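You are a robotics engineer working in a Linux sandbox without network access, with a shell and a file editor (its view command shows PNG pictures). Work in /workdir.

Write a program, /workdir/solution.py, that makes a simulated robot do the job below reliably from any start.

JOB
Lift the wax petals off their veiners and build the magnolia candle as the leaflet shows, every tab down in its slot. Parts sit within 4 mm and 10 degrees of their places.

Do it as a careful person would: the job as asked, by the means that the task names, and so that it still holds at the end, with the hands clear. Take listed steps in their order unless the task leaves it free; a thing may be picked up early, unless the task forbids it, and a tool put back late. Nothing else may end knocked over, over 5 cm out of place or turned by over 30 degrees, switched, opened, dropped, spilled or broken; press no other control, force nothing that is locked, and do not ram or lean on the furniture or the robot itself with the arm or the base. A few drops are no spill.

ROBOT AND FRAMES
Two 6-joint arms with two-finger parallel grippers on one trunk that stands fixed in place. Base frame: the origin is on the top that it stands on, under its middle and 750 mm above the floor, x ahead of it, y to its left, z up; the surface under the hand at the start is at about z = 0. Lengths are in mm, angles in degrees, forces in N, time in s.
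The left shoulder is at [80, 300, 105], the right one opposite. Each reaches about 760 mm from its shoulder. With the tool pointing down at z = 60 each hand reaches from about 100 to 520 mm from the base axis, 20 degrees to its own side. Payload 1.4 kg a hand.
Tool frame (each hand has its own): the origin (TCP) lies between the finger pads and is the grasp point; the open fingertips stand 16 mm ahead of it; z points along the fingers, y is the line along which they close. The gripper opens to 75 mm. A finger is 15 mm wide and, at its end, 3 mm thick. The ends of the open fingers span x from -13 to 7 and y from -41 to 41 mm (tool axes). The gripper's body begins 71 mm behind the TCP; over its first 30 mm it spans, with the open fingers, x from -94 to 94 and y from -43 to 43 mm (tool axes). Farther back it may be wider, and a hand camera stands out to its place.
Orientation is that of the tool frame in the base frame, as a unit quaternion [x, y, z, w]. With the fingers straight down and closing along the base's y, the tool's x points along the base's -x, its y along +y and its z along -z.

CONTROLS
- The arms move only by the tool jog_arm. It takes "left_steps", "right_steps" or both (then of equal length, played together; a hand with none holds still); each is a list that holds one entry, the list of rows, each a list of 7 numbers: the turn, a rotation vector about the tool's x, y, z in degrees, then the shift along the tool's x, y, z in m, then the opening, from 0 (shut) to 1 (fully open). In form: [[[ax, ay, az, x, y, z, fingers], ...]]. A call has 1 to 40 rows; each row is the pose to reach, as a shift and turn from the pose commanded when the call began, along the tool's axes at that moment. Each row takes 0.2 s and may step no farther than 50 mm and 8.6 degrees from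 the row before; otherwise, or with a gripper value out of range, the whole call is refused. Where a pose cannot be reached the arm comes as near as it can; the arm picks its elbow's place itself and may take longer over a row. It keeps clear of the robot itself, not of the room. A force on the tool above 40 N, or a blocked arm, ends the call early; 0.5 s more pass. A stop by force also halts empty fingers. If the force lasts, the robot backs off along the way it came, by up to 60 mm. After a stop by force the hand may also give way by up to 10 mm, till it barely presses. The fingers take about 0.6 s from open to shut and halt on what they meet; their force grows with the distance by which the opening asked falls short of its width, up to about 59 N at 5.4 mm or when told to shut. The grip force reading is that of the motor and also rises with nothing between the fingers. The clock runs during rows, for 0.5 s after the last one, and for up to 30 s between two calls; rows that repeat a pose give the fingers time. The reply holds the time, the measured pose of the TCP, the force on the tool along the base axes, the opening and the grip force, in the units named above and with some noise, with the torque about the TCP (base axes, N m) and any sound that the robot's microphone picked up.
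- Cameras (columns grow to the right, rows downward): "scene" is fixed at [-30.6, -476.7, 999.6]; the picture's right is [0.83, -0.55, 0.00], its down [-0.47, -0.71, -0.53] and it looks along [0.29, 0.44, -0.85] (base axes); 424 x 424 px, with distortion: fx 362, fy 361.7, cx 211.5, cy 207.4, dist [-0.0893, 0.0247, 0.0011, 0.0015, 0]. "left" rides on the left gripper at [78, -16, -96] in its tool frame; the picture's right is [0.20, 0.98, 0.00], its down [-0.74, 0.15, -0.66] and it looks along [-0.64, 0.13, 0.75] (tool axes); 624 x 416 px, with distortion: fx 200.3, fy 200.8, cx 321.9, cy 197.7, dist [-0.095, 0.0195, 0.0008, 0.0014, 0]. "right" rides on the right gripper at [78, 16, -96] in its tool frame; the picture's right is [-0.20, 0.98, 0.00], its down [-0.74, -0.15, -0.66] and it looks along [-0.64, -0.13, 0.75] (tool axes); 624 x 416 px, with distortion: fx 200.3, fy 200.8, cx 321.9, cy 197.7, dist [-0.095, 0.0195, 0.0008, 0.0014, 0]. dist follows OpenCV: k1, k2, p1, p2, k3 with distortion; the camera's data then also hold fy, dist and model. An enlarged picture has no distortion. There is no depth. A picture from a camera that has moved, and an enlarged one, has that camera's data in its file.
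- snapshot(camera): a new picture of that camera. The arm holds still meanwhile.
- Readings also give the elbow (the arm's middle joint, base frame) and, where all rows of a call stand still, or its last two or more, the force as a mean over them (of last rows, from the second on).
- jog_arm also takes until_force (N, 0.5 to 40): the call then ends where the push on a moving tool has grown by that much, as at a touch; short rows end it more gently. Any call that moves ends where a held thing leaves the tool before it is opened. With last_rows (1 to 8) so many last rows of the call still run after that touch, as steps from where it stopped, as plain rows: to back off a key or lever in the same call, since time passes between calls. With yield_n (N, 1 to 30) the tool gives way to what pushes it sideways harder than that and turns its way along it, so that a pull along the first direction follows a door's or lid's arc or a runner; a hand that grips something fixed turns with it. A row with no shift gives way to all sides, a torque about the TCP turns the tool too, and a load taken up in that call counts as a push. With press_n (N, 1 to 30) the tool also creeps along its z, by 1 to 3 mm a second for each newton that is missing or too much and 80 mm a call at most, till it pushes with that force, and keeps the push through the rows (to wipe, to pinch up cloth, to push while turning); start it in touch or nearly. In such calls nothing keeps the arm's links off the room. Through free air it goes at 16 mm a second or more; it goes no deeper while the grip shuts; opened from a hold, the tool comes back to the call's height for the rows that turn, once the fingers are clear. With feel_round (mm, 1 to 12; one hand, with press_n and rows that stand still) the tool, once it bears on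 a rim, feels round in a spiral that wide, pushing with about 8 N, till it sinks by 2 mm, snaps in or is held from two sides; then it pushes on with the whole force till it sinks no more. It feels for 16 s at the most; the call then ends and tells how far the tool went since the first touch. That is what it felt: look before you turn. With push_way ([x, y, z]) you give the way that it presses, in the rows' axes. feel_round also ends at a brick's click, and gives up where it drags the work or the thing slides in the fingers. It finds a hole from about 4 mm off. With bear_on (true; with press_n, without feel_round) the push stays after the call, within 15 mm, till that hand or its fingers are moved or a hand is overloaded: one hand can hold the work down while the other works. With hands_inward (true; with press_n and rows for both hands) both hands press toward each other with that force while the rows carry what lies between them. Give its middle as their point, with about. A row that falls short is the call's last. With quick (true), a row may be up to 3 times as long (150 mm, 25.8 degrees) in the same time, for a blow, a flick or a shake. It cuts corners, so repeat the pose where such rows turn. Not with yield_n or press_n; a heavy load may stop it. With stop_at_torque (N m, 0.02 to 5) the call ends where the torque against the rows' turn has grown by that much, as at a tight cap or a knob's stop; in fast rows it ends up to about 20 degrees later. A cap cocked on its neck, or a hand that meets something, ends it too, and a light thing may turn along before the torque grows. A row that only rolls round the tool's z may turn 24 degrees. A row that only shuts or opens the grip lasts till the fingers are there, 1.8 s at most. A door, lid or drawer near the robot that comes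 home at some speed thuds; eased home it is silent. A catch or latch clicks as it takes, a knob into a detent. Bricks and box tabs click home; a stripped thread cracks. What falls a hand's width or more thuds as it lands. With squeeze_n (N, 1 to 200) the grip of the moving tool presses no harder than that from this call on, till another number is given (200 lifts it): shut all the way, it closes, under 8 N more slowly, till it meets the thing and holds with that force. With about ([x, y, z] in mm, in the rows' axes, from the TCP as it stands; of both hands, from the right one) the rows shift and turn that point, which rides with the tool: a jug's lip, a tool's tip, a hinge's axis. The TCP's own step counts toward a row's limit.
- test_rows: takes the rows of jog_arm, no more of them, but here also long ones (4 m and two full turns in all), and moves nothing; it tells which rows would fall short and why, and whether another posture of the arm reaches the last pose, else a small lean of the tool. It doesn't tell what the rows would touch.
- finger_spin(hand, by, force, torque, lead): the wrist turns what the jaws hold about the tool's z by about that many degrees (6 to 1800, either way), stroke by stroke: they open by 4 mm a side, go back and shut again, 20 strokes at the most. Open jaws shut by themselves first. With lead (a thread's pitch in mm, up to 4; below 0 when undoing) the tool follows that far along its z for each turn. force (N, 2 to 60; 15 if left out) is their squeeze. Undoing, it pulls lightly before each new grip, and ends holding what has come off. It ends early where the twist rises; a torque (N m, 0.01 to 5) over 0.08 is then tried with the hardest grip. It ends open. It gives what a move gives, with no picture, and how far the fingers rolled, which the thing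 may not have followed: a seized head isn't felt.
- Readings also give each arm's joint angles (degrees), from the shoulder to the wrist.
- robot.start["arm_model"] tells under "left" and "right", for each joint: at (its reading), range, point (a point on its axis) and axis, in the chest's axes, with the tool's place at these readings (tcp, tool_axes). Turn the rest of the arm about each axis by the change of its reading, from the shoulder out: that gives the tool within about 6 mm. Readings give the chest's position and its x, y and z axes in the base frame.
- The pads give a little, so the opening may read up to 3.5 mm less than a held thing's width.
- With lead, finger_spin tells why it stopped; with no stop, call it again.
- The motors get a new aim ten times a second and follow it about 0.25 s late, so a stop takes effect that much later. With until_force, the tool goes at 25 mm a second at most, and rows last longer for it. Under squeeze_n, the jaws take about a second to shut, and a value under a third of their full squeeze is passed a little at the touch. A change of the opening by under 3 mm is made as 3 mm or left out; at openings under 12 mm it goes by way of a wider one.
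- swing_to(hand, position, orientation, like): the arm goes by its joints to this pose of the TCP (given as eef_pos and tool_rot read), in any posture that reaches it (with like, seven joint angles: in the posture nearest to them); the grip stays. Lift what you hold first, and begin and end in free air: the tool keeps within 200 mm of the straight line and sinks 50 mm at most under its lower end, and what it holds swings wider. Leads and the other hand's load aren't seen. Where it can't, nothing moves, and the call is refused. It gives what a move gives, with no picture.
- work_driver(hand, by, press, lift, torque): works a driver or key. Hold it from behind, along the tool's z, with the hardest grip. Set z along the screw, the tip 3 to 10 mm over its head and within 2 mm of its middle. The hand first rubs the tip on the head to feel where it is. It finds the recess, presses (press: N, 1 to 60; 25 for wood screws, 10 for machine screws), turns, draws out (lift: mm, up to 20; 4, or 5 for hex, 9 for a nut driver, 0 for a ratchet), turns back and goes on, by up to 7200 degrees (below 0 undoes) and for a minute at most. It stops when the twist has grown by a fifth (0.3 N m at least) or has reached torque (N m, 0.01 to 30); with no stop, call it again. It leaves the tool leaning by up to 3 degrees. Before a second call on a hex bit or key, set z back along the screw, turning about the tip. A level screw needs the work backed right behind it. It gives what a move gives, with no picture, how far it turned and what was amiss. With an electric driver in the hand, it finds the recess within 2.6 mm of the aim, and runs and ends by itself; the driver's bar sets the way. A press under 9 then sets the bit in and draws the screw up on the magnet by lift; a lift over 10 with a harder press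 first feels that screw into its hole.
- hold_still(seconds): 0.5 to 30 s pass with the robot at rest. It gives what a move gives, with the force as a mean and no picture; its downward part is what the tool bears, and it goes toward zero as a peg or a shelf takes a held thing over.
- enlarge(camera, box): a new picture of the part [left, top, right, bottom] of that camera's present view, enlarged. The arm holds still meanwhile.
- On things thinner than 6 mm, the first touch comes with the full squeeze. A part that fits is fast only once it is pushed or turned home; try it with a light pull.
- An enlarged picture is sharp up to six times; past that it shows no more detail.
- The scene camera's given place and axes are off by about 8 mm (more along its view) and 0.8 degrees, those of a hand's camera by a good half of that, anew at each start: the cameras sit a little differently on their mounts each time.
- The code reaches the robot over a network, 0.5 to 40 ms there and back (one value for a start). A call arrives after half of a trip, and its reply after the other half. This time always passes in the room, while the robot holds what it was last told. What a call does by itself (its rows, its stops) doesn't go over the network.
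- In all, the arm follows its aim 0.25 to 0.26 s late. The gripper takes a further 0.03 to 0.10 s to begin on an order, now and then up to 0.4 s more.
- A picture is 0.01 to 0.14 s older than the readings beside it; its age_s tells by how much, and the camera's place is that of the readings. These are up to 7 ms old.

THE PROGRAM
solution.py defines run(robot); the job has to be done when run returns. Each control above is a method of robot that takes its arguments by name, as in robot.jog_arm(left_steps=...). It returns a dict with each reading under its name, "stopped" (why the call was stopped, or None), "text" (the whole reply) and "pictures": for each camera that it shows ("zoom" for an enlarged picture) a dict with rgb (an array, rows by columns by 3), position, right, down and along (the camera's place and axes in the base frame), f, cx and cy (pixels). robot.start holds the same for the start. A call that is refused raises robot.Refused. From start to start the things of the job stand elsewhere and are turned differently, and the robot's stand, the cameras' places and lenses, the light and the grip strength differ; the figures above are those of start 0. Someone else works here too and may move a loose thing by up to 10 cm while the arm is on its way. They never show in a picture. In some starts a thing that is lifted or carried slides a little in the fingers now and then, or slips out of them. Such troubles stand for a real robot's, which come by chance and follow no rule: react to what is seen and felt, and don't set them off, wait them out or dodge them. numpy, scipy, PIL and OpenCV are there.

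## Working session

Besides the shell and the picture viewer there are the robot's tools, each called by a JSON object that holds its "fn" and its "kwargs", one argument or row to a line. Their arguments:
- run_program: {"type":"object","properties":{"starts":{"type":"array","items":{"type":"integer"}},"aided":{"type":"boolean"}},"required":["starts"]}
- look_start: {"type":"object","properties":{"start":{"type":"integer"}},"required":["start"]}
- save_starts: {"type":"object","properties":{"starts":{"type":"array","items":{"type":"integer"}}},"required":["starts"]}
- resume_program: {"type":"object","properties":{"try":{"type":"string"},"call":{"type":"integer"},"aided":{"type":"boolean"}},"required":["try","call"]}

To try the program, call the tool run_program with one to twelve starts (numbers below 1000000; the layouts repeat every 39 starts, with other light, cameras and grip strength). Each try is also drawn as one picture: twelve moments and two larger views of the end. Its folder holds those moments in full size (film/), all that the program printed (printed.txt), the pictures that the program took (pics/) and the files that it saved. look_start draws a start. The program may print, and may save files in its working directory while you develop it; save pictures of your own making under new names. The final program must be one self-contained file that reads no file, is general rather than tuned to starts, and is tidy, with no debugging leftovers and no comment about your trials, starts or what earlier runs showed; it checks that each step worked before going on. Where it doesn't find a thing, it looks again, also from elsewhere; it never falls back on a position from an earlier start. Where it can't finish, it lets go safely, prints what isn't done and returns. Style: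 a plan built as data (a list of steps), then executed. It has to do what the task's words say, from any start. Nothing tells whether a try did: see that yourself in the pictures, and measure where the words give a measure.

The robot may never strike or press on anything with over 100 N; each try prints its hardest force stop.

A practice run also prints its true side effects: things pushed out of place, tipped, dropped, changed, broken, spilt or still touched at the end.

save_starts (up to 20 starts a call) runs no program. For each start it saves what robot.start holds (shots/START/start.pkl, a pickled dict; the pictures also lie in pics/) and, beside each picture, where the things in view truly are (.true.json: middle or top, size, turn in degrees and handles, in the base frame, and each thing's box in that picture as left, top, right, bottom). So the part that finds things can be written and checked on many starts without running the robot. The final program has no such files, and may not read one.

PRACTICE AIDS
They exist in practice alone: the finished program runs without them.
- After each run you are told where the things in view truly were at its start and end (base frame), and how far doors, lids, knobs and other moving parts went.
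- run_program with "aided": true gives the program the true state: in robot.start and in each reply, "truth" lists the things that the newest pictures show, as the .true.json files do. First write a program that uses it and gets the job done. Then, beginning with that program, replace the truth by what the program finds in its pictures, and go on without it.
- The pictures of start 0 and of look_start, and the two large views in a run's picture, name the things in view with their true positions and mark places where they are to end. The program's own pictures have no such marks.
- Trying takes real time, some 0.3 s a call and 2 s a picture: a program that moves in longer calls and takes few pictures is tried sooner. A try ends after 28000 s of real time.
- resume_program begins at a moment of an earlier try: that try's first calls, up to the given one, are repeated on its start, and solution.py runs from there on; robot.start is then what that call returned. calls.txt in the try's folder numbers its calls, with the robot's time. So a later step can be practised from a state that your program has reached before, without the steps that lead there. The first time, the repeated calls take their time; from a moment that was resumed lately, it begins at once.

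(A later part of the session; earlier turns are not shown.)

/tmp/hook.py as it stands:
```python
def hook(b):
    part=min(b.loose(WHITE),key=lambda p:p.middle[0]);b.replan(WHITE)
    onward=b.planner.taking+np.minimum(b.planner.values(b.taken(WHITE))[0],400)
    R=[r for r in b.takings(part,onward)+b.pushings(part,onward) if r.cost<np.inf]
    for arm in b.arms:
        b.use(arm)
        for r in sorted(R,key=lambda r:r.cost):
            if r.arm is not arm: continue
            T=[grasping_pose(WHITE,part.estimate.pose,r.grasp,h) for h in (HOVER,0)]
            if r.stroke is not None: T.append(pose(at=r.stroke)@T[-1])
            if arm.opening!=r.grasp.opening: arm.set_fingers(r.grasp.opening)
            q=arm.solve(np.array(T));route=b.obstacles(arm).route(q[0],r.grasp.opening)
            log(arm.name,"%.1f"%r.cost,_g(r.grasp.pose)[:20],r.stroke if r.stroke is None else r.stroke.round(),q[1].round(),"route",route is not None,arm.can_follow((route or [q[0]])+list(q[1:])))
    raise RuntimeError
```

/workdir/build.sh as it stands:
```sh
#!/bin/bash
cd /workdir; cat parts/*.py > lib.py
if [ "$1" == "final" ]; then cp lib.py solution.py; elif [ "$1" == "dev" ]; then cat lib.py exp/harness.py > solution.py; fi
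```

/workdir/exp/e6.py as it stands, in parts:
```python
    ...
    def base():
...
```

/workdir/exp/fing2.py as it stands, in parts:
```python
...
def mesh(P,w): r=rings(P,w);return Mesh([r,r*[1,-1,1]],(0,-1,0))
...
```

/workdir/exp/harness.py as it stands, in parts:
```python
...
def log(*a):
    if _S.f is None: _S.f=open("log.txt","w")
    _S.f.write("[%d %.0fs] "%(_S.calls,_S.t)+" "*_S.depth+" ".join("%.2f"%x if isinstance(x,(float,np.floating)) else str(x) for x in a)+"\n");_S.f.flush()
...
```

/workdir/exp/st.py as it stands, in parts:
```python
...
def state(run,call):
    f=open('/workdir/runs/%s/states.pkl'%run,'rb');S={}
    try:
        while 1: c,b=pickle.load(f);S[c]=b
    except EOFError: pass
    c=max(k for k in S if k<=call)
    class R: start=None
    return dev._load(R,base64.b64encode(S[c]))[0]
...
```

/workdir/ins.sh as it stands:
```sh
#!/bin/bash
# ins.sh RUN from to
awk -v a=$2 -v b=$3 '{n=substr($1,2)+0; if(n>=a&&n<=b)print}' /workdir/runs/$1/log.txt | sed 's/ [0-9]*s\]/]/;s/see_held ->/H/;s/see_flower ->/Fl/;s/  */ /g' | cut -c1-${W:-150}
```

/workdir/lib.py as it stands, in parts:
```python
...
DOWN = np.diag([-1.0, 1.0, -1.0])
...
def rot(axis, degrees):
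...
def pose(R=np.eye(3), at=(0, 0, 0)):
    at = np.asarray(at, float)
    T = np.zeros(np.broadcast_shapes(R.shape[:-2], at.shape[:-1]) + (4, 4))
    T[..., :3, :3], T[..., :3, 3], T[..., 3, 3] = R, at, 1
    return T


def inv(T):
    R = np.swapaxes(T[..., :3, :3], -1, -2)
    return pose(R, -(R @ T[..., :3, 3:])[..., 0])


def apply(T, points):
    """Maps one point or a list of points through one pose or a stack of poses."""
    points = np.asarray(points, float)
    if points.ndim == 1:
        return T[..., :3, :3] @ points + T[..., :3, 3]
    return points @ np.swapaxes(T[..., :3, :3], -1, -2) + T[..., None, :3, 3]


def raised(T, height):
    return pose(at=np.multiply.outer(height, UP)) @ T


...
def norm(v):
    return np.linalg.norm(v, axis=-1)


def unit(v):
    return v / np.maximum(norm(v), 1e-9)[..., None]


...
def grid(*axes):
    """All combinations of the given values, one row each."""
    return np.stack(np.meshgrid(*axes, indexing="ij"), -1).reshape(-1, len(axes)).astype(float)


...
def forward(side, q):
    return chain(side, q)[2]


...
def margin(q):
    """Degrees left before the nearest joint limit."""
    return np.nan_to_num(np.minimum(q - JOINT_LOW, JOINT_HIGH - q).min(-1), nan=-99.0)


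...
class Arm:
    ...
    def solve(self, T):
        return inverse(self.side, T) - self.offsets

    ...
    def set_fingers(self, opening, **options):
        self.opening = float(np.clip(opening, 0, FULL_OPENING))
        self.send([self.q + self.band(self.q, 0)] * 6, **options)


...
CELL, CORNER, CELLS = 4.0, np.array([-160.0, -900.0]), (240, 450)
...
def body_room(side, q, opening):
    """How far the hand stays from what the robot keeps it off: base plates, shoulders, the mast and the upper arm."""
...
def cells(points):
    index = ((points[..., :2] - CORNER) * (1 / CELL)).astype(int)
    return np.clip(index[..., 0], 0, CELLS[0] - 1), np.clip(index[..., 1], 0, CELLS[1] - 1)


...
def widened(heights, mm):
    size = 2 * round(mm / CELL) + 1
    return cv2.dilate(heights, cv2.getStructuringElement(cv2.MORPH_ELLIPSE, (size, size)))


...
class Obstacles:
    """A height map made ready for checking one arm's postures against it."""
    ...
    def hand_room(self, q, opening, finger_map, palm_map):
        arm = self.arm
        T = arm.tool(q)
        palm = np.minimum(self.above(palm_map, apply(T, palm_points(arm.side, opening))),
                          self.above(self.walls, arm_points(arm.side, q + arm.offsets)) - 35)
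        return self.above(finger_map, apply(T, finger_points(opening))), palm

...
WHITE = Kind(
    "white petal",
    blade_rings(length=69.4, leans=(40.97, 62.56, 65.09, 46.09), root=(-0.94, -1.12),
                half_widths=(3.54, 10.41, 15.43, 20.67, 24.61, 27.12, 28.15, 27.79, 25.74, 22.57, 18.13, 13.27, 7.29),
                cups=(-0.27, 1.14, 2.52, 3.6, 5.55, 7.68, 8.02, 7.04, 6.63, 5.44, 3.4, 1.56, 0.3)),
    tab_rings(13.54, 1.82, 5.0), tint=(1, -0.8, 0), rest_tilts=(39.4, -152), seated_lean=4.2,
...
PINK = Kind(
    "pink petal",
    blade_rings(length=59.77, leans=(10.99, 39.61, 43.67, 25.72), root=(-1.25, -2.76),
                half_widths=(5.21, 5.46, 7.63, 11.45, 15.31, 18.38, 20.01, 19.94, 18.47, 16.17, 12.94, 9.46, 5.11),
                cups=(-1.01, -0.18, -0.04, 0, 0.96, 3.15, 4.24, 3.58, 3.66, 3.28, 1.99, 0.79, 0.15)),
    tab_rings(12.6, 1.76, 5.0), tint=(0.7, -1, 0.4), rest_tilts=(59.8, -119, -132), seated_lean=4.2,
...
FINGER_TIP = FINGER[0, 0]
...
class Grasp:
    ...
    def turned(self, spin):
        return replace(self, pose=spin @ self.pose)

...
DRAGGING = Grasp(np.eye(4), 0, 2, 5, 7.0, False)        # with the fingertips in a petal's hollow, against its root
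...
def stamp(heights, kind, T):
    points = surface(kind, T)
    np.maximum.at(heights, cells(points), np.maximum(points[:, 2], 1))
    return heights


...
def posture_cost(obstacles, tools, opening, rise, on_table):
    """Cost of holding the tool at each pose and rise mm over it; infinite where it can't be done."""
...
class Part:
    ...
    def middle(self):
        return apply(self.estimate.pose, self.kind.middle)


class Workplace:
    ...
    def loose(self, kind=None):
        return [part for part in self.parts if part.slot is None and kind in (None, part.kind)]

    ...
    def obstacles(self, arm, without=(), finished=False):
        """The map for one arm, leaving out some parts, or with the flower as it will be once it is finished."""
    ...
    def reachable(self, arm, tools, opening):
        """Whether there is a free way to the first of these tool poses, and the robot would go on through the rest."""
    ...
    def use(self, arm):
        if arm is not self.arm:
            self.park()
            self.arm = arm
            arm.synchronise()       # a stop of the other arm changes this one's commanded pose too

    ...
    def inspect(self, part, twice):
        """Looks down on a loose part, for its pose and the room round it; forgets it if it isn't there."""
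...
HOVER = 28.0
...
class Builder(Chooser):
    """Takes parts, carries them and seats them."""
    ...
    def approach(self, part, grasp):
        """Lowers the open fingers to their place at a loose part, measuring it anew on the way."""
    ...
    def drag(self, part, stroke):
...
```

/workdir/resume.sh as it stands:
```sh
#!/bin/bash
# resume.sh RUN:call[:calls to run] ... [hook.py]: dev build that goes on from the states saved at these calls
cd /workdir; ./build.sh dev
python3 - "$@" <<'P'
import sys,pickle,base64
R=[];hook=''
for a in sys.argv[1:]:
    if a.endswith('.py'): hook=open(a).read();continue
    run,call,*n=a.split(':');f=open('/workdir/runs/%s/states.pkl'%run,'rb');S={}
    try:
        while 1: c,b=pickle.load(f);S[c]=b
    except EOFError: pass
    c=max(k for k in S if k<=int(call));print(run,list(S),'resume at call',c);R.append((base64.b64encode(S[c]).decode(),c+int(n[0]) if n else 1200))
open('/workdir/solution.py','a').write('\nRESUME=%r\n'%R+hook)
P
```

{"fn": "resume_program", "kwargs": {
  "try": "050_start64",
  "call": 812,
  "aided": true
}}

```text
start 64: the program ran to its end; ended at 1541 s after 160 calls; force stops 0; side effects: none; picture: runs/053_start64/film.png
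truly, at the start (base frame, mm): large white petal middle [219.0, 108.0, 2.0], turned -133.0 degrees; large white petal middle [267.0, 254.0, 8.0], turned 130.0 degrees; large white petal middle [376.0, 419.0, 2.0], turned 157.0 degrees; large white petal middle [354.0, 121.0, 2.0], turned -171.0 degrees; large white petal middle [490.0, 319.0, 2.0], turned 154.0 degrees; small pink petal middle [317.0, -128.0, 2.0], turned -3.0 degrees; small pink petal middle [435.0, -72.0, 2.0], turned 2.0 degrees; small pink petal middle [116.0, -353.0, 2.0], turned 85.0 degrees; small pink petal middle [443.0, -231.0, 2.0], turned -34.0 degrees; small pink petal middle [363.0, -458.0, 2.0], turned 163.0 degrees; yellow candle heart middle [230.0, -466.0, 26.0], turned 47.0 degrees; large casting veiner middle [349.0, 280.0, 19.0], turned 0.0 degrees; peg block middle [345.0, -375.0, 8.0], turned -90.0 degrees; small casting veiner middle [217.0, -345.0, 22.0], turned 0.0 degrees; large casting veiner middle [322.0, 164.0, 19.0], turned -4.0 degrees; large casting veiner middle [224.0, 335.0, 19.0], turned 0.0 degrees
truly, at the end (base frame, mm): large white petal middle [334.0, 32.0, 39.0], turned 36.0 degrees; large white petal middle [335.0, -41.0, 39.0], turned -36.0 degrees; large white petal middle [266.0, 53.0, 39.0], turned 108.0 degrees; large white petal middle [266.0, -63.0, 39.0], turned -108.0 degrees; large white petal middle [223.0, -5.0, 39.0], turned -180.0 degrees; small pink petal middle [256.0, -26.0, 52.0], turned -144.0 degrees; small pink petal middle [321.0, -5.0, 52.0], turned 0.0 degrees; small pink petal middle [113.0, -349.0, 2.0], turned 66.0 degrees; small pink petal middle [296.0, 29.0, 52.0], turned 72.0 degrees; small pink petal middle [256.0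, 16.0, 52.0], turned 144.0 degrees; yellow candle heart middle [285.0, -5.0, 50.0], turned 7.0 degrees; flower base middle [285.0, -5.0, 18.0], turned -90.0 degrees; small casting veiner middle [342.0, -205.0, 22.0], turned 0.0 degrees; small casting veiner middle [217.0, -175.0, 22.0], turned 0.0 degrees; large casting veiner middle [322.0, 164.0, 19.0], turned -3.0 degrees; large casting veiner middle [224.0, 335.0, 19.0], turned 0.0 degrees
seat pink petal 5 of 5: something is in the right hand's way
seat pink petal 5 of 5: the right arm stopped short: None
seat pink petal 5 of 5: something is in the right hand's way
seat pink petal 5 of 5: something is in the right hand's way
 line 1529, in view
    return self.travel(q)
           ~~~~~~~~~~~^^^
  File "solution.py", line 1483, in travel
    arm.follow(route)
    ~~~~~~~~~~^^^^^^^
  File "solution.py", line 267, in follow
    self.send(commands + commands[-1:] * rest, **options)
    ~~~~~~~~~^^^^^^^^^^^^^^^^^^^^^^^^^^^^^^^^^^^^^^^^^^^^
  File "solution.py", line 243, in send
    reply = self.robot.jog_arm(**self.as_rows(chunk), **options)
  File "solution.py", line 2280, in call
    if _S.calls>LIMIT: raise RuntimeError('call limit')
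                       ^^^^^^^^^^^^^^^^^^^^^^^^^^^^^^^^
RuntimeError: call limit
```

```bash
cd /workdir; W=170 ./ins.sh 053_start64 812 990 | grep -v "would fall short" | cut -c1-200 | head -80
```

```text
[813] take_stock pink petal cpu 1 pics 0
[816] EDGE [ 51.15 -31.29 10.96]
[821] inspect -> right pink petal True 0.84 [ 89.61 -386.88 12.25] yaw 67 tilt 60.6 roll 0.9 low 3.81 true [113.0, -365.0, 2.0] yaw 66.0 tilt 59
[832] choose -> pink petal None [ 89.61 -386.88 12.25] right B phi 43 side 35 at [41.64 -6.41 65.08] PUSH [-23. -39.84 0. ] cost 28.4 left 1.3
[835] measure -> 0.85 [ 89.96 -386.89 10.4 ] yaw 67 tilt 60.4 roll 1.5 low 2.11
[836] settle -> [-0.01 0.22 -0.07 -0.68 -0.3 0.85]
[837] measure -> 0.92 [ 90.38 -387.3 10. ] yaw 67 tilt 60.5 roll 1.3 low 1.68
[838] settle -> [ 0.12 0.07 0.09 -0.49 0.71 -0.33]
[842] PRINT seat pink petal 5 of 5: something is in the right hand's way
[842] back_off 14.10
[845] EDGE [ 52.35 -29.32 11.31]
[846] take_stock pink petal cpu 7 pics 4
[846] review 10
[849] Fl 0.61 [ 0.73 0.54 0.12 0.29 0.28 -0.28]
[849] check_seated -> white 0 0.91 [0.32 1.32 2.6 ] ok | white 2 0.93 [0.39 1.01 0.94] ok | white 1 0.98 [0.11 0.28 0.32] ok | white 3 0.94 [0.19 0.45 0.35] ok | white 4 
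[854] inspect -> right pink petal True 0.83 [ 86.57 -394.79 12.57] yaw 67 tilt 61.2 roll 1.1 low 3.54 true [111.0, -370.0, 2.0] yaw 66.0 tilt 59
[872] choose -> pink petal None [ 86.57 -394.79 12.57] right B phi 43 side 35 at [ -5.92 -20.17 -20.38] PUSH [ 0. 46. 0.] cost 31.2 left 1.3
[876] measure -> 0.89 [ 87.5 -392.13 11.75] yaw 67 tilt 60.5 roll 0.9 low 3.43
[877] settle -> [-0.1 -0.27 0. 0.99 0.76 -0.24]
[878] measure -> 0.85 [ 88.11 -391.85 11.67] yaw 67 tilt 60.3 roll 0.7 low 3.50
[883] settle -> [-0.13 -0.41 0.23 1.03 0.47 -1.14]
[889] TEXT right hand out of reach, approached as far as the arm can: row 7 (row 7: the arm would meet the robot's body; short by 4.0 mm and 0.0 degrees)
[891] PRINT seat pink petal 5 of 5: the right arm stopped short: None
[891] back_off 14.00
[894] take_stock pink petal cpu 15 pics 9
[894] review 10
[898] Fl 0.61 [ 0.63 0.55 -0.02 0.03 0.32 -0.21]
[898] check_seated -> white 0 0.78 [0.07 1.11 1.24] ok | white 2 0.95 [0.36 0.93 0.86] ok | white 1 0.98 [0.13 0.38 0.51] ok | white 3 0.94 [0.15 0.41 0.27] ok | white 4 
[905] inspect -> right pink petal True 0.86 [ 88.15 -371.04 11.74] yaw 67 tilt 60.4 roll 1.4 low 3.45 true [113.0, -349.0, 2.0] yaw 66.0 tilt 59
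[921] choose -> pink petal None [ 88.15 -371.04 11.74] right B phi 43 side 35 at [ 4.09 -32.09 0.04] PUSH [-23. 39.84 0. ] cost 46.3 left 1.3
[925] measure -> 0.81 [ 89.52 -370.81 11.81] yaw 67 tilt 60.8 roll 1.3 low 3.14
[926] settle -> [-0.17 -0.02 0.27 0.41 -1.57 -0.23]
[927] measure -> 0.83 [ 90. -370.74 11.34] yaw 67 tilt 60.9 roll 1.5 low 2.62
[928] settle -> [-0.06 0.01 -0.12 0.07 0.05 -0.3 ]
[929] PRINT seat pink petal 5 of 5: something is in the right hand's way
[929] back_off 13.30
[931] take_stock pink petal cpu 23 pics 14
[931] review 10
[935] Fl 0.60 [ 0.78 0.51 0.12 0.26 0.51 -0.2 ]
[935] check_seated -> white 0 0.86 [0.08 1.13 1.34] ok | white 2 0.93 [0.39 1.02 0.97] ok | white 1 0.96 [0.11 0.27 0.33] ok | white 3 0.93 [0.18 0.49 0.36] ok | white 4 
[941] inspect -> right pink petal True 0.65 [ 87.79 -370.95 11.48] yaw 67 tilt 59.9 roll 2.8 low 3.45 true [113.0, -349.0, 2.0] yaw 66.0 tilt 59
[960] choose -> pink petal None [ 87.79 -370.95 11.48] right B phi 42 side 33 at [ 3.08 -32.3 0.8 ] PUSH [-23. 39.84 0. ] cost 50.8 left 1.3
[963] measure -> 0.84 [ 89.24 -371.13 11.57] yaw 67 tilt 60.9 roll 2.2 low 2.78
[964] settle -> [-0.19 -0.19 0.17 0.53 -1.59 -0.19]
[965] measure -> 0.86 [ 89.81 -370.96 11.52] yaw 67 tilt 60.9 roll 1.9 low 2.81
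[967] settle -> [-0.01 -0.06 0.31 0.85 -0.95 -0.26]
[968] PRINT seat pink petal 5 of 5: something is in the right hand's way
[968] back_off 12.90
[970] take_stock pink petal cpu 31 pics 19
[970] review 10
[973] Traceback (most recent call last):
[973] END cpu 31 pics 19
```

View /workdir/runs/053_start64/film.png

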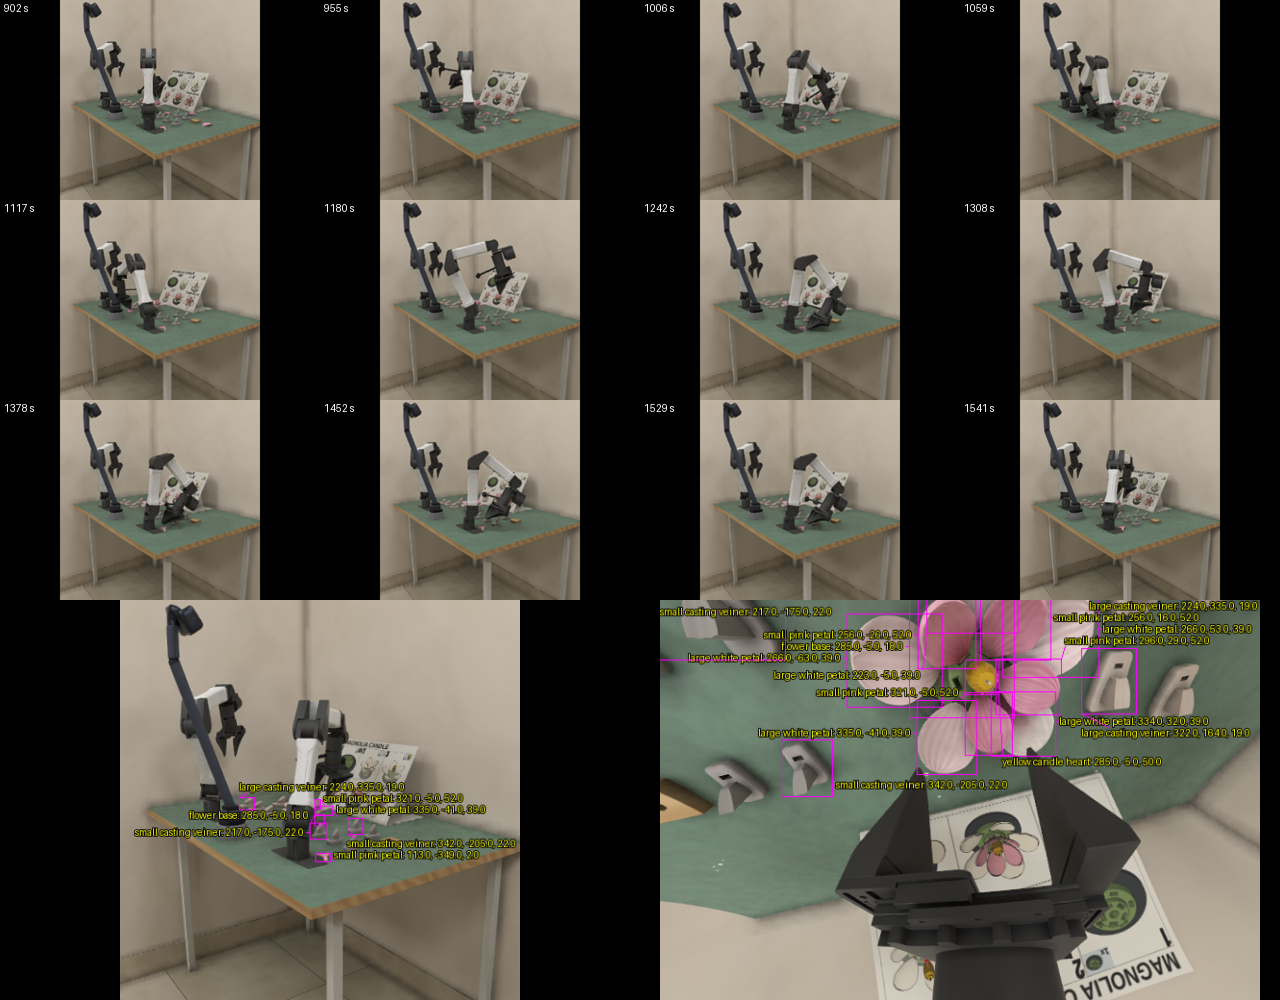

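```bash
cd /workdir; cat parts/d_shapes.py; cd exp; cat st.py q16.py
```

```text
# ---------------------------------------------------------------- shapes

class Mesh:
    """Closed tubes, each given as a stack of rings. Its tint is the colour mix in which it stands out."""

    def __init__(self, tubes, tint=(0, 0, 0), roughness=0.12):
        self.tint, self.roughness, faces, first = np.array(tint, float), roughness, [], 0
        self.vertices = np.concatenate([rings.reshape(-1, 3) for rings in tubes])
        for rings in tubes:
            index = first + np.arange(rings[..., 0].size).reshape(rings.shape[:2])
            turned, j = np.roll(index, -1, 1), np.arange(rings.shape[1] // 2 - 1)
            walls = np.stack([index[:-1], turned[:-1], turned[1:], index[1:]], -1).reshape(-1, 4)
            cap = np.c_[j, j + 1, -2 - j, -1 - j]
            quads = np.r_[walls, index[0][cap][:, ::-1], index[-1][cap]]
            triangles = np.r_[quads[:, :3], quads[:, [0, 2, 3]]]
            outward = np.linalg.det(self.vertices[triangles]).sum() > 0
            faces.append(triangles if outward else triangles[:, ::-1])
            first += index.size
        self.faces = np.concatenate(faces)
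        a, b, c = self.vertices[self.faces.T]
        self.normals = np.cross(b - a, c - a)
        self.levels = (self.normals * a).sum(1)
        self.edges = np.stack([self.faces, np.roll(self.faces, -1, 1)], -1).reshape(-1, 2)
        pairs = np.lexsort(np.sort(self.edges, 1).T).reshape(-1, 2)
        self.neighbours = np.zeros(len(self.edges), int)
        self.neighbours[pairs] = pairs[:, ::-1] // 3

    def facing(self, eye):
        return self.normals @ eye > self.levels

    def outline(self, eye):
        """Points of the outline seen from eye, its directions there, and the tint of each."""
        front = self.facing(eye)
        start, end = self.vertices[self.edges[np.repeat(front, 3) & ~front[self.neighbours]].T]
        seen_length = np.cumsum(norm(np.cross(end - start, unit(start - eye))))
        share = np.interp(np.arange(0.7, seen_length[-1], OUTLINE_STEP), np.r_[0, seen_length],
                          np.arange(len(start) + 1))
        k = share.astype(int)
        way = (end - start)[k]
        return start[k] + (share - k)[:, None] * way, unit(way), np.tile(self.tint, (len(k), 1))


def round_rings(profile, sides=24):
    circle = rot("z", np.arange(sides) * 360 / sides)[:, :, 0]
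    return np.array([radius * circle + height * UP for radius, height in profile])


def box_rings(sections):
    """Rings from sections given as x from, x to, y from, y to, z."""
    return np.array([[[a, c, z], [b, c, z], [b, d, z], [a, d, z]] for a, b, c, d, z in sections], float)


OUTLINE_STEP = 1.5
BLADE_KNOTS = np.array([0, .07, .15, .25, .35, .45, .55, .65, .75, .83, .9, .95, .985, 1])
BLADE_RINGS = np.r_[0, .035, .07, .11, np.arange(.15, .86, .05), .88, .91, .935, .955, .972, .985, .995]


def blade_rings(length, leans, root, half_widths, cups, across=9):
    """A blade that rises from its root along z and leans toward x, its rims cupped inward."""
    along = np.linspace(0, 1, 201)
    lean = np.radians(CubicSpline(np.linspace(0, 1, len(leans)), leans)(along))
    heading = np.c_[np.sin(lean), 0 * lean, np.cos(lean)]
    spine = [root[0], 0, root[1]] + (np.cumsum(heading, 0) - (heading + heading[0]) / 2) * length / 200
    pick = np.round(BLADE_RINGS * 200).astype(int)
    inward = np.cross(heading[pick], [0, 1, 0])[:, None]
    width, cup = (CubicSpline(-np.sqrt(1 - BLADE_KNOTS), np.r_[values, 0])(-np.sqrt(1 - BLADE_RINGS))[:, None, None]
                  for values in (half_widths, cups))
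    v = np.linspace(-1, 1, across)[:, None]
    middle = spine[pick, None] + inward * cup * v ** 2 + width * v * [0, 1, 0]
    return np.concatenate([middle + 1.45 * inward, (middle - 1.45 * inward)[:, ::-1]], 1)


def tab_rings(length, half_thickness, half_width):
    x, y = half_thickness, half_width
    return box_rings([(-x, x, 1 - y, y - 1, -length), (-x, x, -y, y, 2 - length),
                      (-x, x, -y, y, -length / 2), (-x, x, -y, y, 0)])


@dataclass(eq=False, repr=False)
class Kind:
    """A sort of part. Its origin is at the top of its tab, and z points up when it is seated."""
    name: str
    body: np.ndarray
    tab: np.ndarray
    tint: tuple
    rest_tilts: tuple           # how it tilts about y on the table: as a rule, then when it is overturned
    other_attitudes: list       # (tilt, roll) in which it may be found where something props it
    seated_lean: float          # how far it leans outward in its slot
    roughness: float = 0.12     # how far its real outline strays from this model

    def __post_init__(self):
        self.mesh = Mesh([self.body, self.tab], self.tint, self.roughness)
        self.crown = Mesh([self.body], self.tint, self.roughness)
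        self.whole = [(self.mesh, np.eye(4))]
        self.middle = (self.body.max((0, 1)) + self.body.min((0, 1))) / 2
        self.inner = (self.body[:, ::3] + self.body.mean(1, keepdims=True)).reshape(-1, 3) / 2
        self.foot = self.tab[0].mean(0)
        rings = np.concatenate([np.linspace(a, b, int(norm(b - a).max() / 4) + 1, endpoint=False)
                                for a, b in zip(self.body, self.body[1:])] + [self.body[-1:]])
        self.skin = np.r_[rings, (rings + np.roll(rings, 1, 1)) / 2].reshape(-1, 3)
        R = rot("y", self.rest_tilts[0])
        self.usual_height = R[2] @ self.middle - (self.mesh.vertices @ R[2]).min()


WHITE = Kind(
    "white petal",
    blade_rings(length=69.4, leans=(40.97, 62.56, 65.09, 46.09), root=(-0.94, -1.12),
                half_widths=(3.54, 10.41, 15.43, 20.67, 24.61, 27.12, 28.15, 27.79, 25.74, 22.57, 18.13, 13.27, 7.29),
                cups=(-0.27, 1.14, 2.52, 3.6, 5.55, 7.68, 8.02, 7.04, 6.63, 5.44, 3.4, 1.56, 0.3)),
    tab_rings(13.54, 1.82, 5.0), tint=(1, -0.8, 0), rest_tilts=(39.4, -152), seated_lean=4.2,
    other_attitudes=[(2, 0), (20, 0), (55, 0), (30, -30), (30, 30), (15, -50), (15, 50),
                     (-130, 0), (-170, 0), (-150, -30), (-150, 30)])
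PINK = Kind(
    "pink petal",
    blade_rings(length=59.77, leans=(10.99, 39.61, 43.67, 25.72), root=(-1.25, -2.76),
                half_widths=(5.21, 5.46, 7.63, 11.45, 15.31, 18.38, 20.01, 19.94, 18.47, 16.17, 12.94, 9.46, 5.11),
                cups=(-1.01, -0.18, -0.04, 0, 0.96, 3.15, 4.24, 3.58, 3.66, 3.28, 1.99, 0.79, 0.15)),
    tab_rings(12.6, 1.76, 5.0), tint=(0.7, -1, 0.4), rest_tilts=(59.8, -119, -132), seated_lean=4.2,
    other_attitudes=[(2, 0), (40, 0), (75, 0), (50, -30), (50, 30), (-110, 0), (-150, 0), (-130, -30), (-130, 30)])
HEART = Kind(
    "heart", round_rings([(9.47, 0), (10.94, 5.87), (10.94, 25.05), (6.47, 31.1)]),
    round_rings([(4.9, -12.9), (5.9, -11.9), (5.9, 0)]), tint=(0.8, 0, -0.8), rest_tilts=(0, 90), seated_lean=0,
    other_attitudes=[(30, 0), (60, 0), (115, 0)], roughness=0.3)

OUTER_SLOTS = [pose(rot("z", a), rot("z", a) @ [32, 0, 28]) for a in range(36, 360, 72)]
INNER_SLOTS = [pose(rot("z", a), rot("z", a) @ [18, 0, 36]) for a in range(0, 360, 72)]
FIFTHS = pose(rot("z", np.arange(0, 360, 72)))
CENTRE_HOLE = pose(at=(0, 0, 36))
SLOT_HALF_SIZE, CHAMFER = np.array([2.22, 5.32, 0]), 1.22


class FlowerBase(Mesh):
    """The base, known by the mouths of its slots and the rims of its lower tier and its dish."""

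    def __init__(self):
        super().__init__([round_rings([(62, 0), (62, 12), (40, 13), (39, 27), (24, 27), (23, 35)])])
        mouth = [(n, u) for n in ([1, 0, 0], [-1, 0, 0]) for u in (-.7, -.35, 0, .35, .7)]
        mouth += [(n, u) for n in ([0, 1, 0], [0, -1, 0]) for u in (-.4, .4)]
        normals = np.array([n for n, _ in mouth], float)
        points = SLOT_HALF_SIZE * (normals + np.cross(UP, normals) * [[u] for _, u in mouth]) - CHAMFER * UP
        slots = np.array(OUTER_SLOTS + INNER_SLOTS)
        self.mouths = apply(slots, points).reshape(-1, 3)
        self.mouth_normals = (normals @ slots[:, :3, :3].transpose(0, 2, 1)).reshape(-1, 3)

    def outline(self, eye):
        sight, out = unit(eye - self.mouths), rot("z", np.arange(0, 360, 4))[:, :, 0]
        clear = ((UP - self.mouth_normals) * sight).sum(1) > 0.42
        edges = [(self.mouths, self.mouth_normals, clear, (0, -0.6, 0))]
        for radius, height, fillet, tint in ((40.12, 28, 1.3, (0, 1, -1)), (62, 14, 2.2, (-1, 1.5, -1))):
            centres = out * (radius - fillet) + (height - fillet) * UP
            sight = unit(eye - centres)
            lean = (sight * out).sum(1, keepdims=True)
            sign = 1 if radius < 50 else -1
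            edges.append((centres + fillet * unit(out * sight[:, 2:] - lean * UP), out, lean[:, 0] < -0.05,
                          sign * np.array(tint)))
        edges.append((out * 40.12 + 14 * UP, out, out @ eye - 40.12 > 0.1 * norm(eye), (0, 1, -1)))
        return (np.concatenate([points[seen] for points, _, seen, _ in edges]),
                np.concatenate([np.cross(UP, normals[seen]) for _, normals, seen, _ in edges]),
                np.concatenate([np.tile(tint, (seen.sum(), 1)) for _, _, seen, tint in edges]))


BASE = FlowerBase()


def finger_mesh(width, sections=FINGER):
    rings = np.array([[[a, c, z], [b - 0.7, c, z], [b, c + 0.7, z], [b, d - 0.7, z], [b - 0.7, d, z], [a, d, z]]
                      for z, a, b, c, d in sections]) + [0, width / 2, 0]
    return Mesh([rings, rings * [1, -1, 1]], (0, -1, 0))
import sys,pickle,base64,os;sys.path.insert(0,'/workdir')
os.system('cd /workdir; cat parts/*.py exp/harness.py > /tmp/dev.py');sys.path.insert(0,'/tmp')
import dev
from dev import *
dev.log=lambda *a:None
def state(run,call):
    f=open('/workdir/runs/%s/states.pkl'%run,'rb');S={}
    try:
        while 1: c,b=pickle.load(f);S[c]=b
    except EOFError: pass
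    c=max(k for k in S if k<=call)
    class R: start=None
    return dev._load(R,base64.b64encode(S[c]))[0]
def showmap(b,arm,centre,half=120,without=(),marks=()):
    h=b.obstacles(arm,without).heights;im=cv2.applyColorMap(np.uint8(np.clip(h*3,0,255)),cv2.COLORMAP_JET)
    im=cv2.resize(im,None,fx=12,fy=12,interpolation=cv2.INTER_NEAREST)
    for p in marks: cv2.circle(im,tuple(np.int32((p[:2]-CORNER)*3)[::-1].tolist()),2,(255,255,255),-1)
    i,j=np.int32((np.array(centre[:2])-CORNER)*3);return im[max(i-half*3,0):i+half*3,j-half*3:j+half*3][::-1,::-1]
g_=dev._g
from st import *
import time
P=builtins.print
run,call,kn=sys.argv[1],int(sys.argv[2]),sys.argv[3];near=np.array(list(map(float,sys.argv[4:6])))
b=state(run,call);K={'w':WHITE,'p':PINK,'h':HEART}[kn]
part=min(b.loose(K),key=lambda p:norm(p.estimate.pose[:2,3]-near));P(part.estimate.pose[:3,3].round(),dev._att(part.estimate.pose))
t=time.time();b.replan(K);P("replan %.1f"%(time.time()-t))
onward=b.planner.taking+np.minimum(b.planner.values(b.taken(K))[0],400)
R=[r for r in b.takings(part,onward)+b.pushings(part,onward) if r.cost<np.inf]
for r in sorted(R,key=lambda r:r.cost)[:int(os.environ.get('N',10))]:
    T=[grasping_pose(K,part.estimate.pose,r.grasp,h) for h in (HOVER,0)]
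    q=r.arm.solve(np.array(T));route=b.obstacles(r.arm).route(q[0],r.grasp.opening)
    P(r.arm.name,"%.1f"%r.cost,"w",r.grasp.width,r.grasp.opening,g_(r.grasp.pose)[:20],r.stroke if r.stroke is None else r.stroke.round(),q[1].round(),"route",route is not None)
cv2.imwrite('/workdir/v/m.png',showmap(b,b.arms[0],part.middle,120,[part],surface(K,part.estimate.pose)[::3]))
```

```bash
cd /workdir/exp; cat > q20.py <<'EOF'
from st import *
P=builtins.print
for K in (WHITE,PINK):
    R=rot("y",K.rest_tilts[0]);v=K.mesh.vertices@R.T;z0=v[:,2].min();v[:,2]-=z0
    P(K.name,"origin z",-z0,"x range",v[:,0].min(),v[:,0].max(),"zmax",v[:,2].max(), "mid",R@K.middle-[0,0,z0])
    t=K.tab.reshape(-1,3)@R.T-[0,0,z0];P(t[:4].round(1))
    b=K.body@R.T-[0,0,z0];P("spine",b[::3,4][:,[0,2]].round(1).tolist());P("tip",b[-1,4].round(1),b[-1,13].round(1));P("rim",b[::3,0].round(1).tolist())
EOF
python3 q20.py; N=12 python3 q16.py 050_start64 523 p 98 -377
```

```text
white petal origin z 11.636346562242833 x range -10.000626252523881 66.4982347355996 zmax 17.19200385438615 mid [32.42  0.    6.47]
[[-10.   -4.    2.3]
 [ -7.2  -4.    0. ]
 [ -7.2   4.    0. ]
 [-10.    4.    2.3]]
spine [[-1.7, 12.8], [6.1, 13.5], [16.0, 12.8], [26.4, 10.7], [36.5, 7.9], [46.5, 5.2], [56.5, 3.3], [62.3, 2.9], [65.6, 3.0]]
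tip [66.3  0.   3. ] [66.5  0.   0.1]
rim [[-1.6, -3.5, 12.5], [6.1, -13.1, 15.4], [16.6, -20.7, 16.3], [28.0, -26.0, 17.2], [38.7, -28.2, 15.6], [48.1, -27.0, 11.8], [57.1, -21.5, 8.2], [62.3, -15.0, 5.0], [65.6, -7.3, 3.3]]
pink petal origin z 7.859174978979484 x range -11.775177610685892 55.58163549474604 zmax 11.590574795404523 mid [26.28  0.    4.73]
[[-11.8  -4.    3. ]
 [-10.   -4.    0. ]
 [-10.    4.    0. ]
 [-11.8   4.    3. ]]
spine [[-3.5, 8.9], [3.2, 10.4], [11.9, 10.6], [20.9, 9.2], [29.7, 7.0], [38.3, 4.8], [47.0, 3.4], [51.9, 3.1], [54.8, 3.1]]
tip [55.4  0.   3.2] [55.6  0.   0.3]
rim [[-3.2, -5.2, 8.0], [3.2, -6.4, 10.4], [11.9, -11.4, 10.6], [21.3, -17.0, 11.1], [30.7, -20.0, 11.1], [39.1, -19.4, 8.3], [47.3, -15.4, 6.3], [51.9, -10.7, 4.2], [54.8, -5.1, 3.3]]
[  98. -377.   11.] yaw 85 tilt 59.9 roll 1.1
replan 5.4
right 20.2 w 0 2 B phi 56 side 39 at  [ -0. -60.   0.] [-28.   6. 137.  70. -17.  38.] route True
right 20.3 w 0 2 B phi 56 side 39 at  [ -0. -60.   0.] [-31.   7. 136.  70. -19.  35.] route True
right 20.4 w 0 2 B phi 56 side 39 at  [ -0. -60.   0.] [-30.   6. 137.  70. -18.  37.] route True
right 20.5 w 0 2 B phi 56 side 39 at  [ 30. -52.   0.] [-28.   6. 137.  70. -17.  38.] route True
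right 20.6 w 0 2 B phi 56 side 39 at  [ 30. -52.   0.] [-30.   6. 137.  70. -18.  37.] route True
right 20.7 w 0 2 B phi 56 side 39 at  [ 30. -52.   0.] [-31.   7. 136.  70. -19.  35.] route True
right 21.9 w 0 2 B phi 56 side 39 at  [ -0. -30.   0.] [-28.   6. 137.  70. -17.  38.] route True
right 22.1 w 0 2 B phi 56 side 39 at  [ -0. -30.   0.] [-30.   6. 137.  70. -18.  37.] route True
right 22.3 w 0 2 B phi 56 side 39 at  [ -0. -30.   0.] [-31.   7. 136.  70. -19.  35.] route True
right 22.8 w 0 2 B phi 56 side 39 at  [ 15. -26.   0.] [-28.   6. 137.  70. -17.  38.] route True
right 22.9 w 0 2 B phi 56 side 39 at  [ 15. -26.   0.] [-30.   6. 137.  70. -18.  37.] route True
right 23.0 w 0 2 B phi 56 side 39 at  [ 15. -26.   0.] [-31.   7. 136.  70. -19.  35.] route True
```

View /workdir/v/m.png

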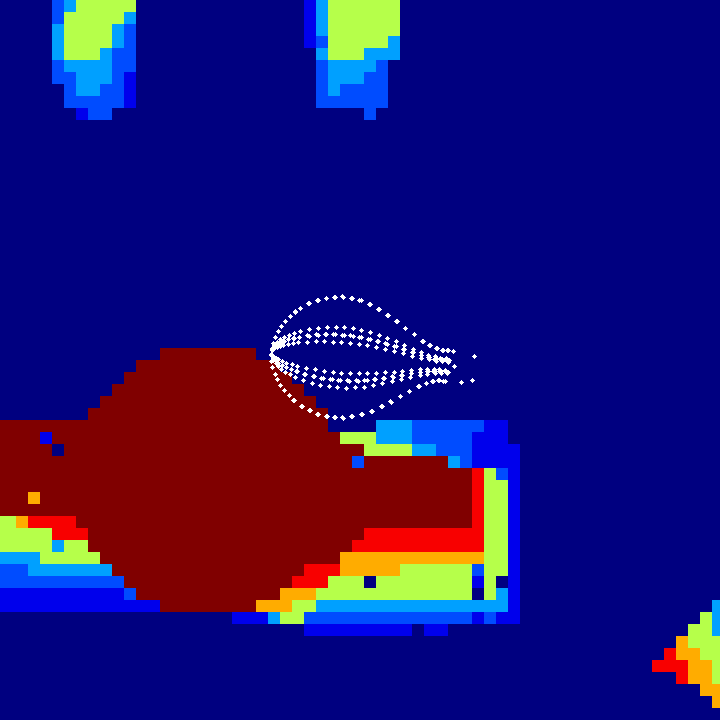

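```bash
cd /workdir/exp; cat > q21.py <<'EOF'
from st import *
P=builtins.print
b=state("050_start64",523);K=PINK
part=min(b.loose(K),key=lambda p:norm(p.estimate.pose[:2,3]-[98,-377]))
T=part.estimate.pose;arm=[a for a in b.arms if a.name=="right"][0];ob=b.obstacles(arm,[part])
Rz=T[:3,:3]@rot("y",K.rest_tilts[0]).T;P(arm.offsets)
def show(name,tip,opening,base):
  for spin in (0,180):
    P(name,"spin",spin,"rows lean, cols roll -45..45")
    for lean in range(-70,71,10):
        row=[]
        for roll in range(-45,46,15):
            R=Rz@base@rot("x",roll)@rot("y",lean)@DOWN@rot("z",spin);t=pose(R,tip-R@[0,0,FINGER_TIP])
            q=arm.solve(t[None]);m=min(margin(q)[0],margin(arm.solve(raised(t,25))))
            row.append("    .   " if m<1.5 else "%3.0f/%3.0f "%(body_room(arm.side,q,opening)[0],ob.hand_room(q,opening,ob.heights,ob.medium)[1][0]))
        if any("/" in r for r in row): P("%4d"%lean,*row)
show("tab",T[:3,3]*[1,1,0]+[0,0,5],19,np.eye(3))
show("ends",apply(T,K.middle)*[1,1,0]+[0,0,4],75,rot("z",90))
EOF
python3 q21.py
```

```text
[-0.12  0.29  0.74  1.67 -0.82 -0.26]
tab spin 0 rows lean, cols roll -45..45
 -20     .        .        .        .        .        .     -0/  0 
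 -10     .        .        .        .        .      0/-67    1/ -9 
   0     .        .        .        .    -21/-91   -3/-85    1/ -0 
  10     .        .        .    -44/-104  -24/-102   -9/-94    1/ -8 
  20     .        .        .    -44/-116  -28/-114  -15/-113   -5/-103 
  30 -47/-163  -50/-154  -51/-145  -42/-135  -32/-132  -22/-127  -14/-126 
  40 -40/-177  -47/-172  -48/-164  -42/-155  -36/-151  -29/-146  -24/-142 
  50 -47/-184  -48/-189  -47/-183  -47/-175  -40/-173  -36/-174  -35/-177 
  60 -49/-196  -55/-205  -46/-201  -53/-194  -45/-193  -44/-200  -45/-205 
  70 -48/-193  -46/-220  -45/-218  -48/-211  -43/-216  -50/-220  -52/-217 
tab spin 180 rows lean, cols roll -45..45
 -70     .     -8/-1084   -9/-1080   -9/-1078   -9/-1081      .        .   
 -60  -7/-1057   -8/-1040   -9/-1030   -9/-1028   -9/-1033   -8/-1045      .   
 -50  -8/-1021   -9/-996   -9/-981   -8/-977   -8/-985   -7/-1003   -6/-1030 
 -40  -9/-986  -10/-953   -9/-933   -8/-928   -7/-939   -6/-964   -5/-999 
 -30 -10/-954  -18/-912  -12/-888   -8/-883   -6/-897   -5/-928   -3/-971 
 -20 -16/-926  -34/-876  -24/-847   -7/-842   -5/-859   -4/-896   -2/-948 
 -10 -31/-990  -37/-57  -26/-43   -7/-32   -4/ 36   -2/ 25   -0/ -5 
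   0 -43/-978  -50/-57  -32/-43   -6/-38   -3/ 46   -1/ 34    1/  4 
  10     .    -45/-910  -30/-76   -5/-62   -1/ 44    1/ 34    2/  7 
  20     .    -48/-117      .    -16/-93   -7/-60    2/ 31    3/  3 
  30     .        .        .        .    -18/-91   -1/-64    2/  0 
  40     .        .        .    -43/-104  -27/-97  -10/-93    2/-12 
  50     .        .        .        .        .    -17/-99   -2/-97 
  60     .        .        .        .        .        .    -11/-103 
ends spin 0 rows lean, cols roll -45..45
 -30  -1/ -8      .        .        .        .        .        .   
 -20  -2/-929  -19/-65      .        .        .        .        .   
 -10  -3/-922  -22/-71  -42/-75      .        .        .    -43/-145 
   0  -7/-923  -27/-79  -47/-84      .        .        .    -50/-150 
  10 -12/-86  -30/-88  -44/-94  -42/-104      .        .    -31/-158 
  20 -16/-946  -32/-893  -49/-949      .        .        .    -38/-169 
  30 -20/-1033  -37/-1002      .        .        .        .        .   
  40 -25/-993      .        .        .        .        .        .   
ends spin 180 rows lean, cols roll -45..45
 -70  -4/-131   -6/-122   -7/-120   -7/-120   -6/-120   -3/-128    2/-131 
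 -60  -3/-112   -5/-101   -6/-94   -6/-94   -5/-99   -2/-110    2/-124 
 -50  -3/-98   -5/-85   -5/-102   -7/-75   -6/-81   -2/-94    2/-111 
 -40  -3/-72   -4/-59   -5/-58  -19/-56  -20/-62   -3/-68    1/-85 
 -30  -3/-38   -4/-32   -5/-38  -27/-36  -37/-38  -14/-43    1/-58 
 -20  -3/-22   -4/-15   -5/-15  -25/-16  -34/-28  -30/-47   -4/-57 
 -10  -3/-11   -5/  9   -5/-74  -28/-89  -38/-72  -32/-72   -8/-86 
   0  -4/-918   -6/-65  -12/-74  -23/-89  -34/-107  -28/-88  -16/-108 
  10  -5/-912  -13/-66  -26/-76  -25/-91  -35/-109  -30/-130  -32/-152 
  20  -6/-914  -21/-69  -39/-79      .        .        .    -45/-154 
  30 -12/-68  -29/-73  -44/-84  -46/-99      .        .    -43/-157 
  40 -18/-72  -35/-79  -50/-90      .        .        .        .   
  50 -24/-967      .        .        .        .        .        .   
  60 -30/-1042      .        .        .        .        .        .   
```

```bash
cd /workdir; cat > exp/hook_side.py <<'EOF'

def _side(s,kind):
    part=min(s.loose(PINK),key=lambda p:norm(p.middle[:2]-[100,-350]))
    s.use([a for a in s.arms if a.name=="right"][0]);arm=s.arm
    for rep in range(2):
        s.inspect(part,twice=False)
        T=part.estimate.pose;side=-unit(T[:3,1]*[1,1,0]);root=unit((T[:3,3]-part.middle)*[1,1,0])
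        own=Obstacles(arm,stamp(s.obstacles(arm,[part]).heights,PINK,T));ok=[]
        arm.set_fingers(2)
        yaw,lean=grid(range(0,360,15),range(19)).T;slant=np.ceil(lean/6)
        R=rot("z",60*lean+30*slant)@rot("y",15*slant)@DOWN@rot("z",yaw)
        for off,gap in itertools.product((0,4,8) if rep==0 else (0,6),(4,12)):
            tip=part.middle+root*gap+side*off;tip[2]=widened(stamp(np.zeros(CELLS,np.float32),PINK,T),4)[cells(tip)]+4
            tools=pose(R,tip-R@[0,0,FINGER_TIP]);stroke=root*45
            c=posture_cost(own,tools,2,25,True)+posture_cost(own,pose(at=stroke)@tools,2,25,True)
            for k in np.argsort(c)[:(5 if rep==0 else 2)]:
                if c[k]==np.inf: continue
                ts=[raised(tools[k],HOVER),tools[k],pose(at=stroke)@tools[k]];q=arm.solve(np.array(ts))
                r=s.reachable(arm,ts,2)
                log("CAND",off,gap,"cost",c[k],"slant",15*slant[k],"z",tools[k][:3,2],"x",tools[k][:3,0],"tip",apply(forward(arm.side,q[1]),[0,0,FINGER_TIP]),"room",body_room(arm.side,q,2),r)
                if r: ok.append((abs(off-6)+c[k]/100,len(ok),tools[k],stroke))
        if not ok: break
        _,_,tool,stroke=min(ok);s.approach(part,DRAGGING.turned(inv(T)@tool));s.drag(part,stroke);log("STROKE",stroke)
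    s.inspect(part,twice=False)
    raise RuntimeError
Builder.take_stock=_side
EOF
./resume.sh 050_start64:523 exp/hook_side.py | tail -1
```

```text
050_start64 [116, 146, 149, 153, 218, 246, 276, 288, 311, 328, 347, 373, 385, 408, 464, 489, 523, 543, 578, 597, 629, 648, 679, 710, 749, 784, 812] resume at call 523
```

{"fn": "resume_program", "kwargs": {
  "try": "050_start64",
  "call": 523,
  "aided": true
}}

```text
start 64: the program ran to its end; ended at 914 s after 38 calls; force stops 0; side effects: none; picture: runs/054_start64/film.png
truly, at the start (base frame, mm): large white petal middle [219.0, 108.0, 2.0], turned -133.0 degrees; large white petal middle [267.0, 254.0, 8.0], turned 130.0 degrees; large white petal middle [376.0, 419.0, 2.0], turned 157.0 degrees; large white petal middle [354.0, 121.0, 2.0], turned -171.0 degrees; large white petal middle [490.0, 319.0, 2.0], turned 154.0 degrees; small pink petal middle [317.0, -128.0, 2.0], turned -3.0 degrees; small pink petal middle [435.0, -72.0, 2.0], turned 2.0 degrees; small pink petal middle [116.0, -353.0, 2.0], turned 85.0 degrees; small pink petal middle [443.0, -231.0, 2.0], turned -34.0 degrees; small pink petal middle [363.0, -458.0, 2.0], turned 163.0 degrees; yellow candle heart middle [230.0, -466.0, 26.0], turned 47.0 degrees; large casting veiner middle [349.0, 280.0, 19.0], turned 0.0 degrees; peg block middle [345.0, -375.0, 8.0], turned -90.0 degrees; small casting veiner middle [217.0, -345.0, 22.0], turned 0.0 degrees; large casting veiner middle [322.0, 164.0, 19.0], turned -4.0 degrees; large casting veiner middle [224.0, 335.0, 19.0], turned 0.0 degrees
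truly, at the end (base frame, mm): large white petal middle [335.0, -41.0, 39.0], turned -36.0 degrees; large white petal middle [223.0, -5.0, 39.0], turned 180.0 degrees; small pink petal middle [317.0, -128.0, 2.0], turned -3.0 degrees; small pink petal middle [321.0, -5.0, 52.0], turned 0.0 degrees; small pink petal middle [116.0, -353.0, 2.0], turned 85.0 degrees; small pink petal middle [443.0, -231.0, 2.0], turned -34.0 degrees; small pink petal middle [363.0, -458.0, 2.0], turned 163.0 degrees; small casting veiner middle [217.0, -345.0, 22.0], turned 0.0 degrees; small casting veiner middle [217.0, -260.0, 22.0], turned 0.0 degrees; peg block middle [345.0, -375.0, 8.0], turned -90.0 degrees; large casting veiner middle [224.0, 335.0, 19.0], turned 0.0 degrees; small casting veiner middle [342.0, -290.0, 22.0], turned 0.0 degrees; small casting veiner middle [217.0, -175.0, 22.0], turned 0.0 degrees; large casting veiner middle [228.0, 259.0, 19.0], turned 4.0 degrees; small casting veiner middle [342.0, -205.0, 22.0], turned 0.0 degrees; large casting veiner middle [350.0, 280.0, 19.0], turned 0.0 degrees
ution.py", line 2404, in _resumed
    _run(robot)
    ~~~~^^^^^^^
  File "solution.py", line 2255, in run
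    if carry_out(builder, step):
       ~~~~~~~~~^^^^^^^^^^^^^^^
  File "solution.py", line 2393, in carry_out
    _S.step=step.name;return _co(b,step)
                             ~~~^^^^^^^^
  File "solution.py", line 2245, in carry_out
    step.action(builder, *step.arguments)
    ~~~~~~~~~~~^^^^^^^^^^^^^^^^^^^^^^^^^^
  File "solution.py", line 2159, in seat
    self.take_stock(kind)
    ~~~~~~~~~~~~~~~^^^^^^
  File "solution.py", line 2437, in _side
    raise RuntimeError
RuntimeError
```

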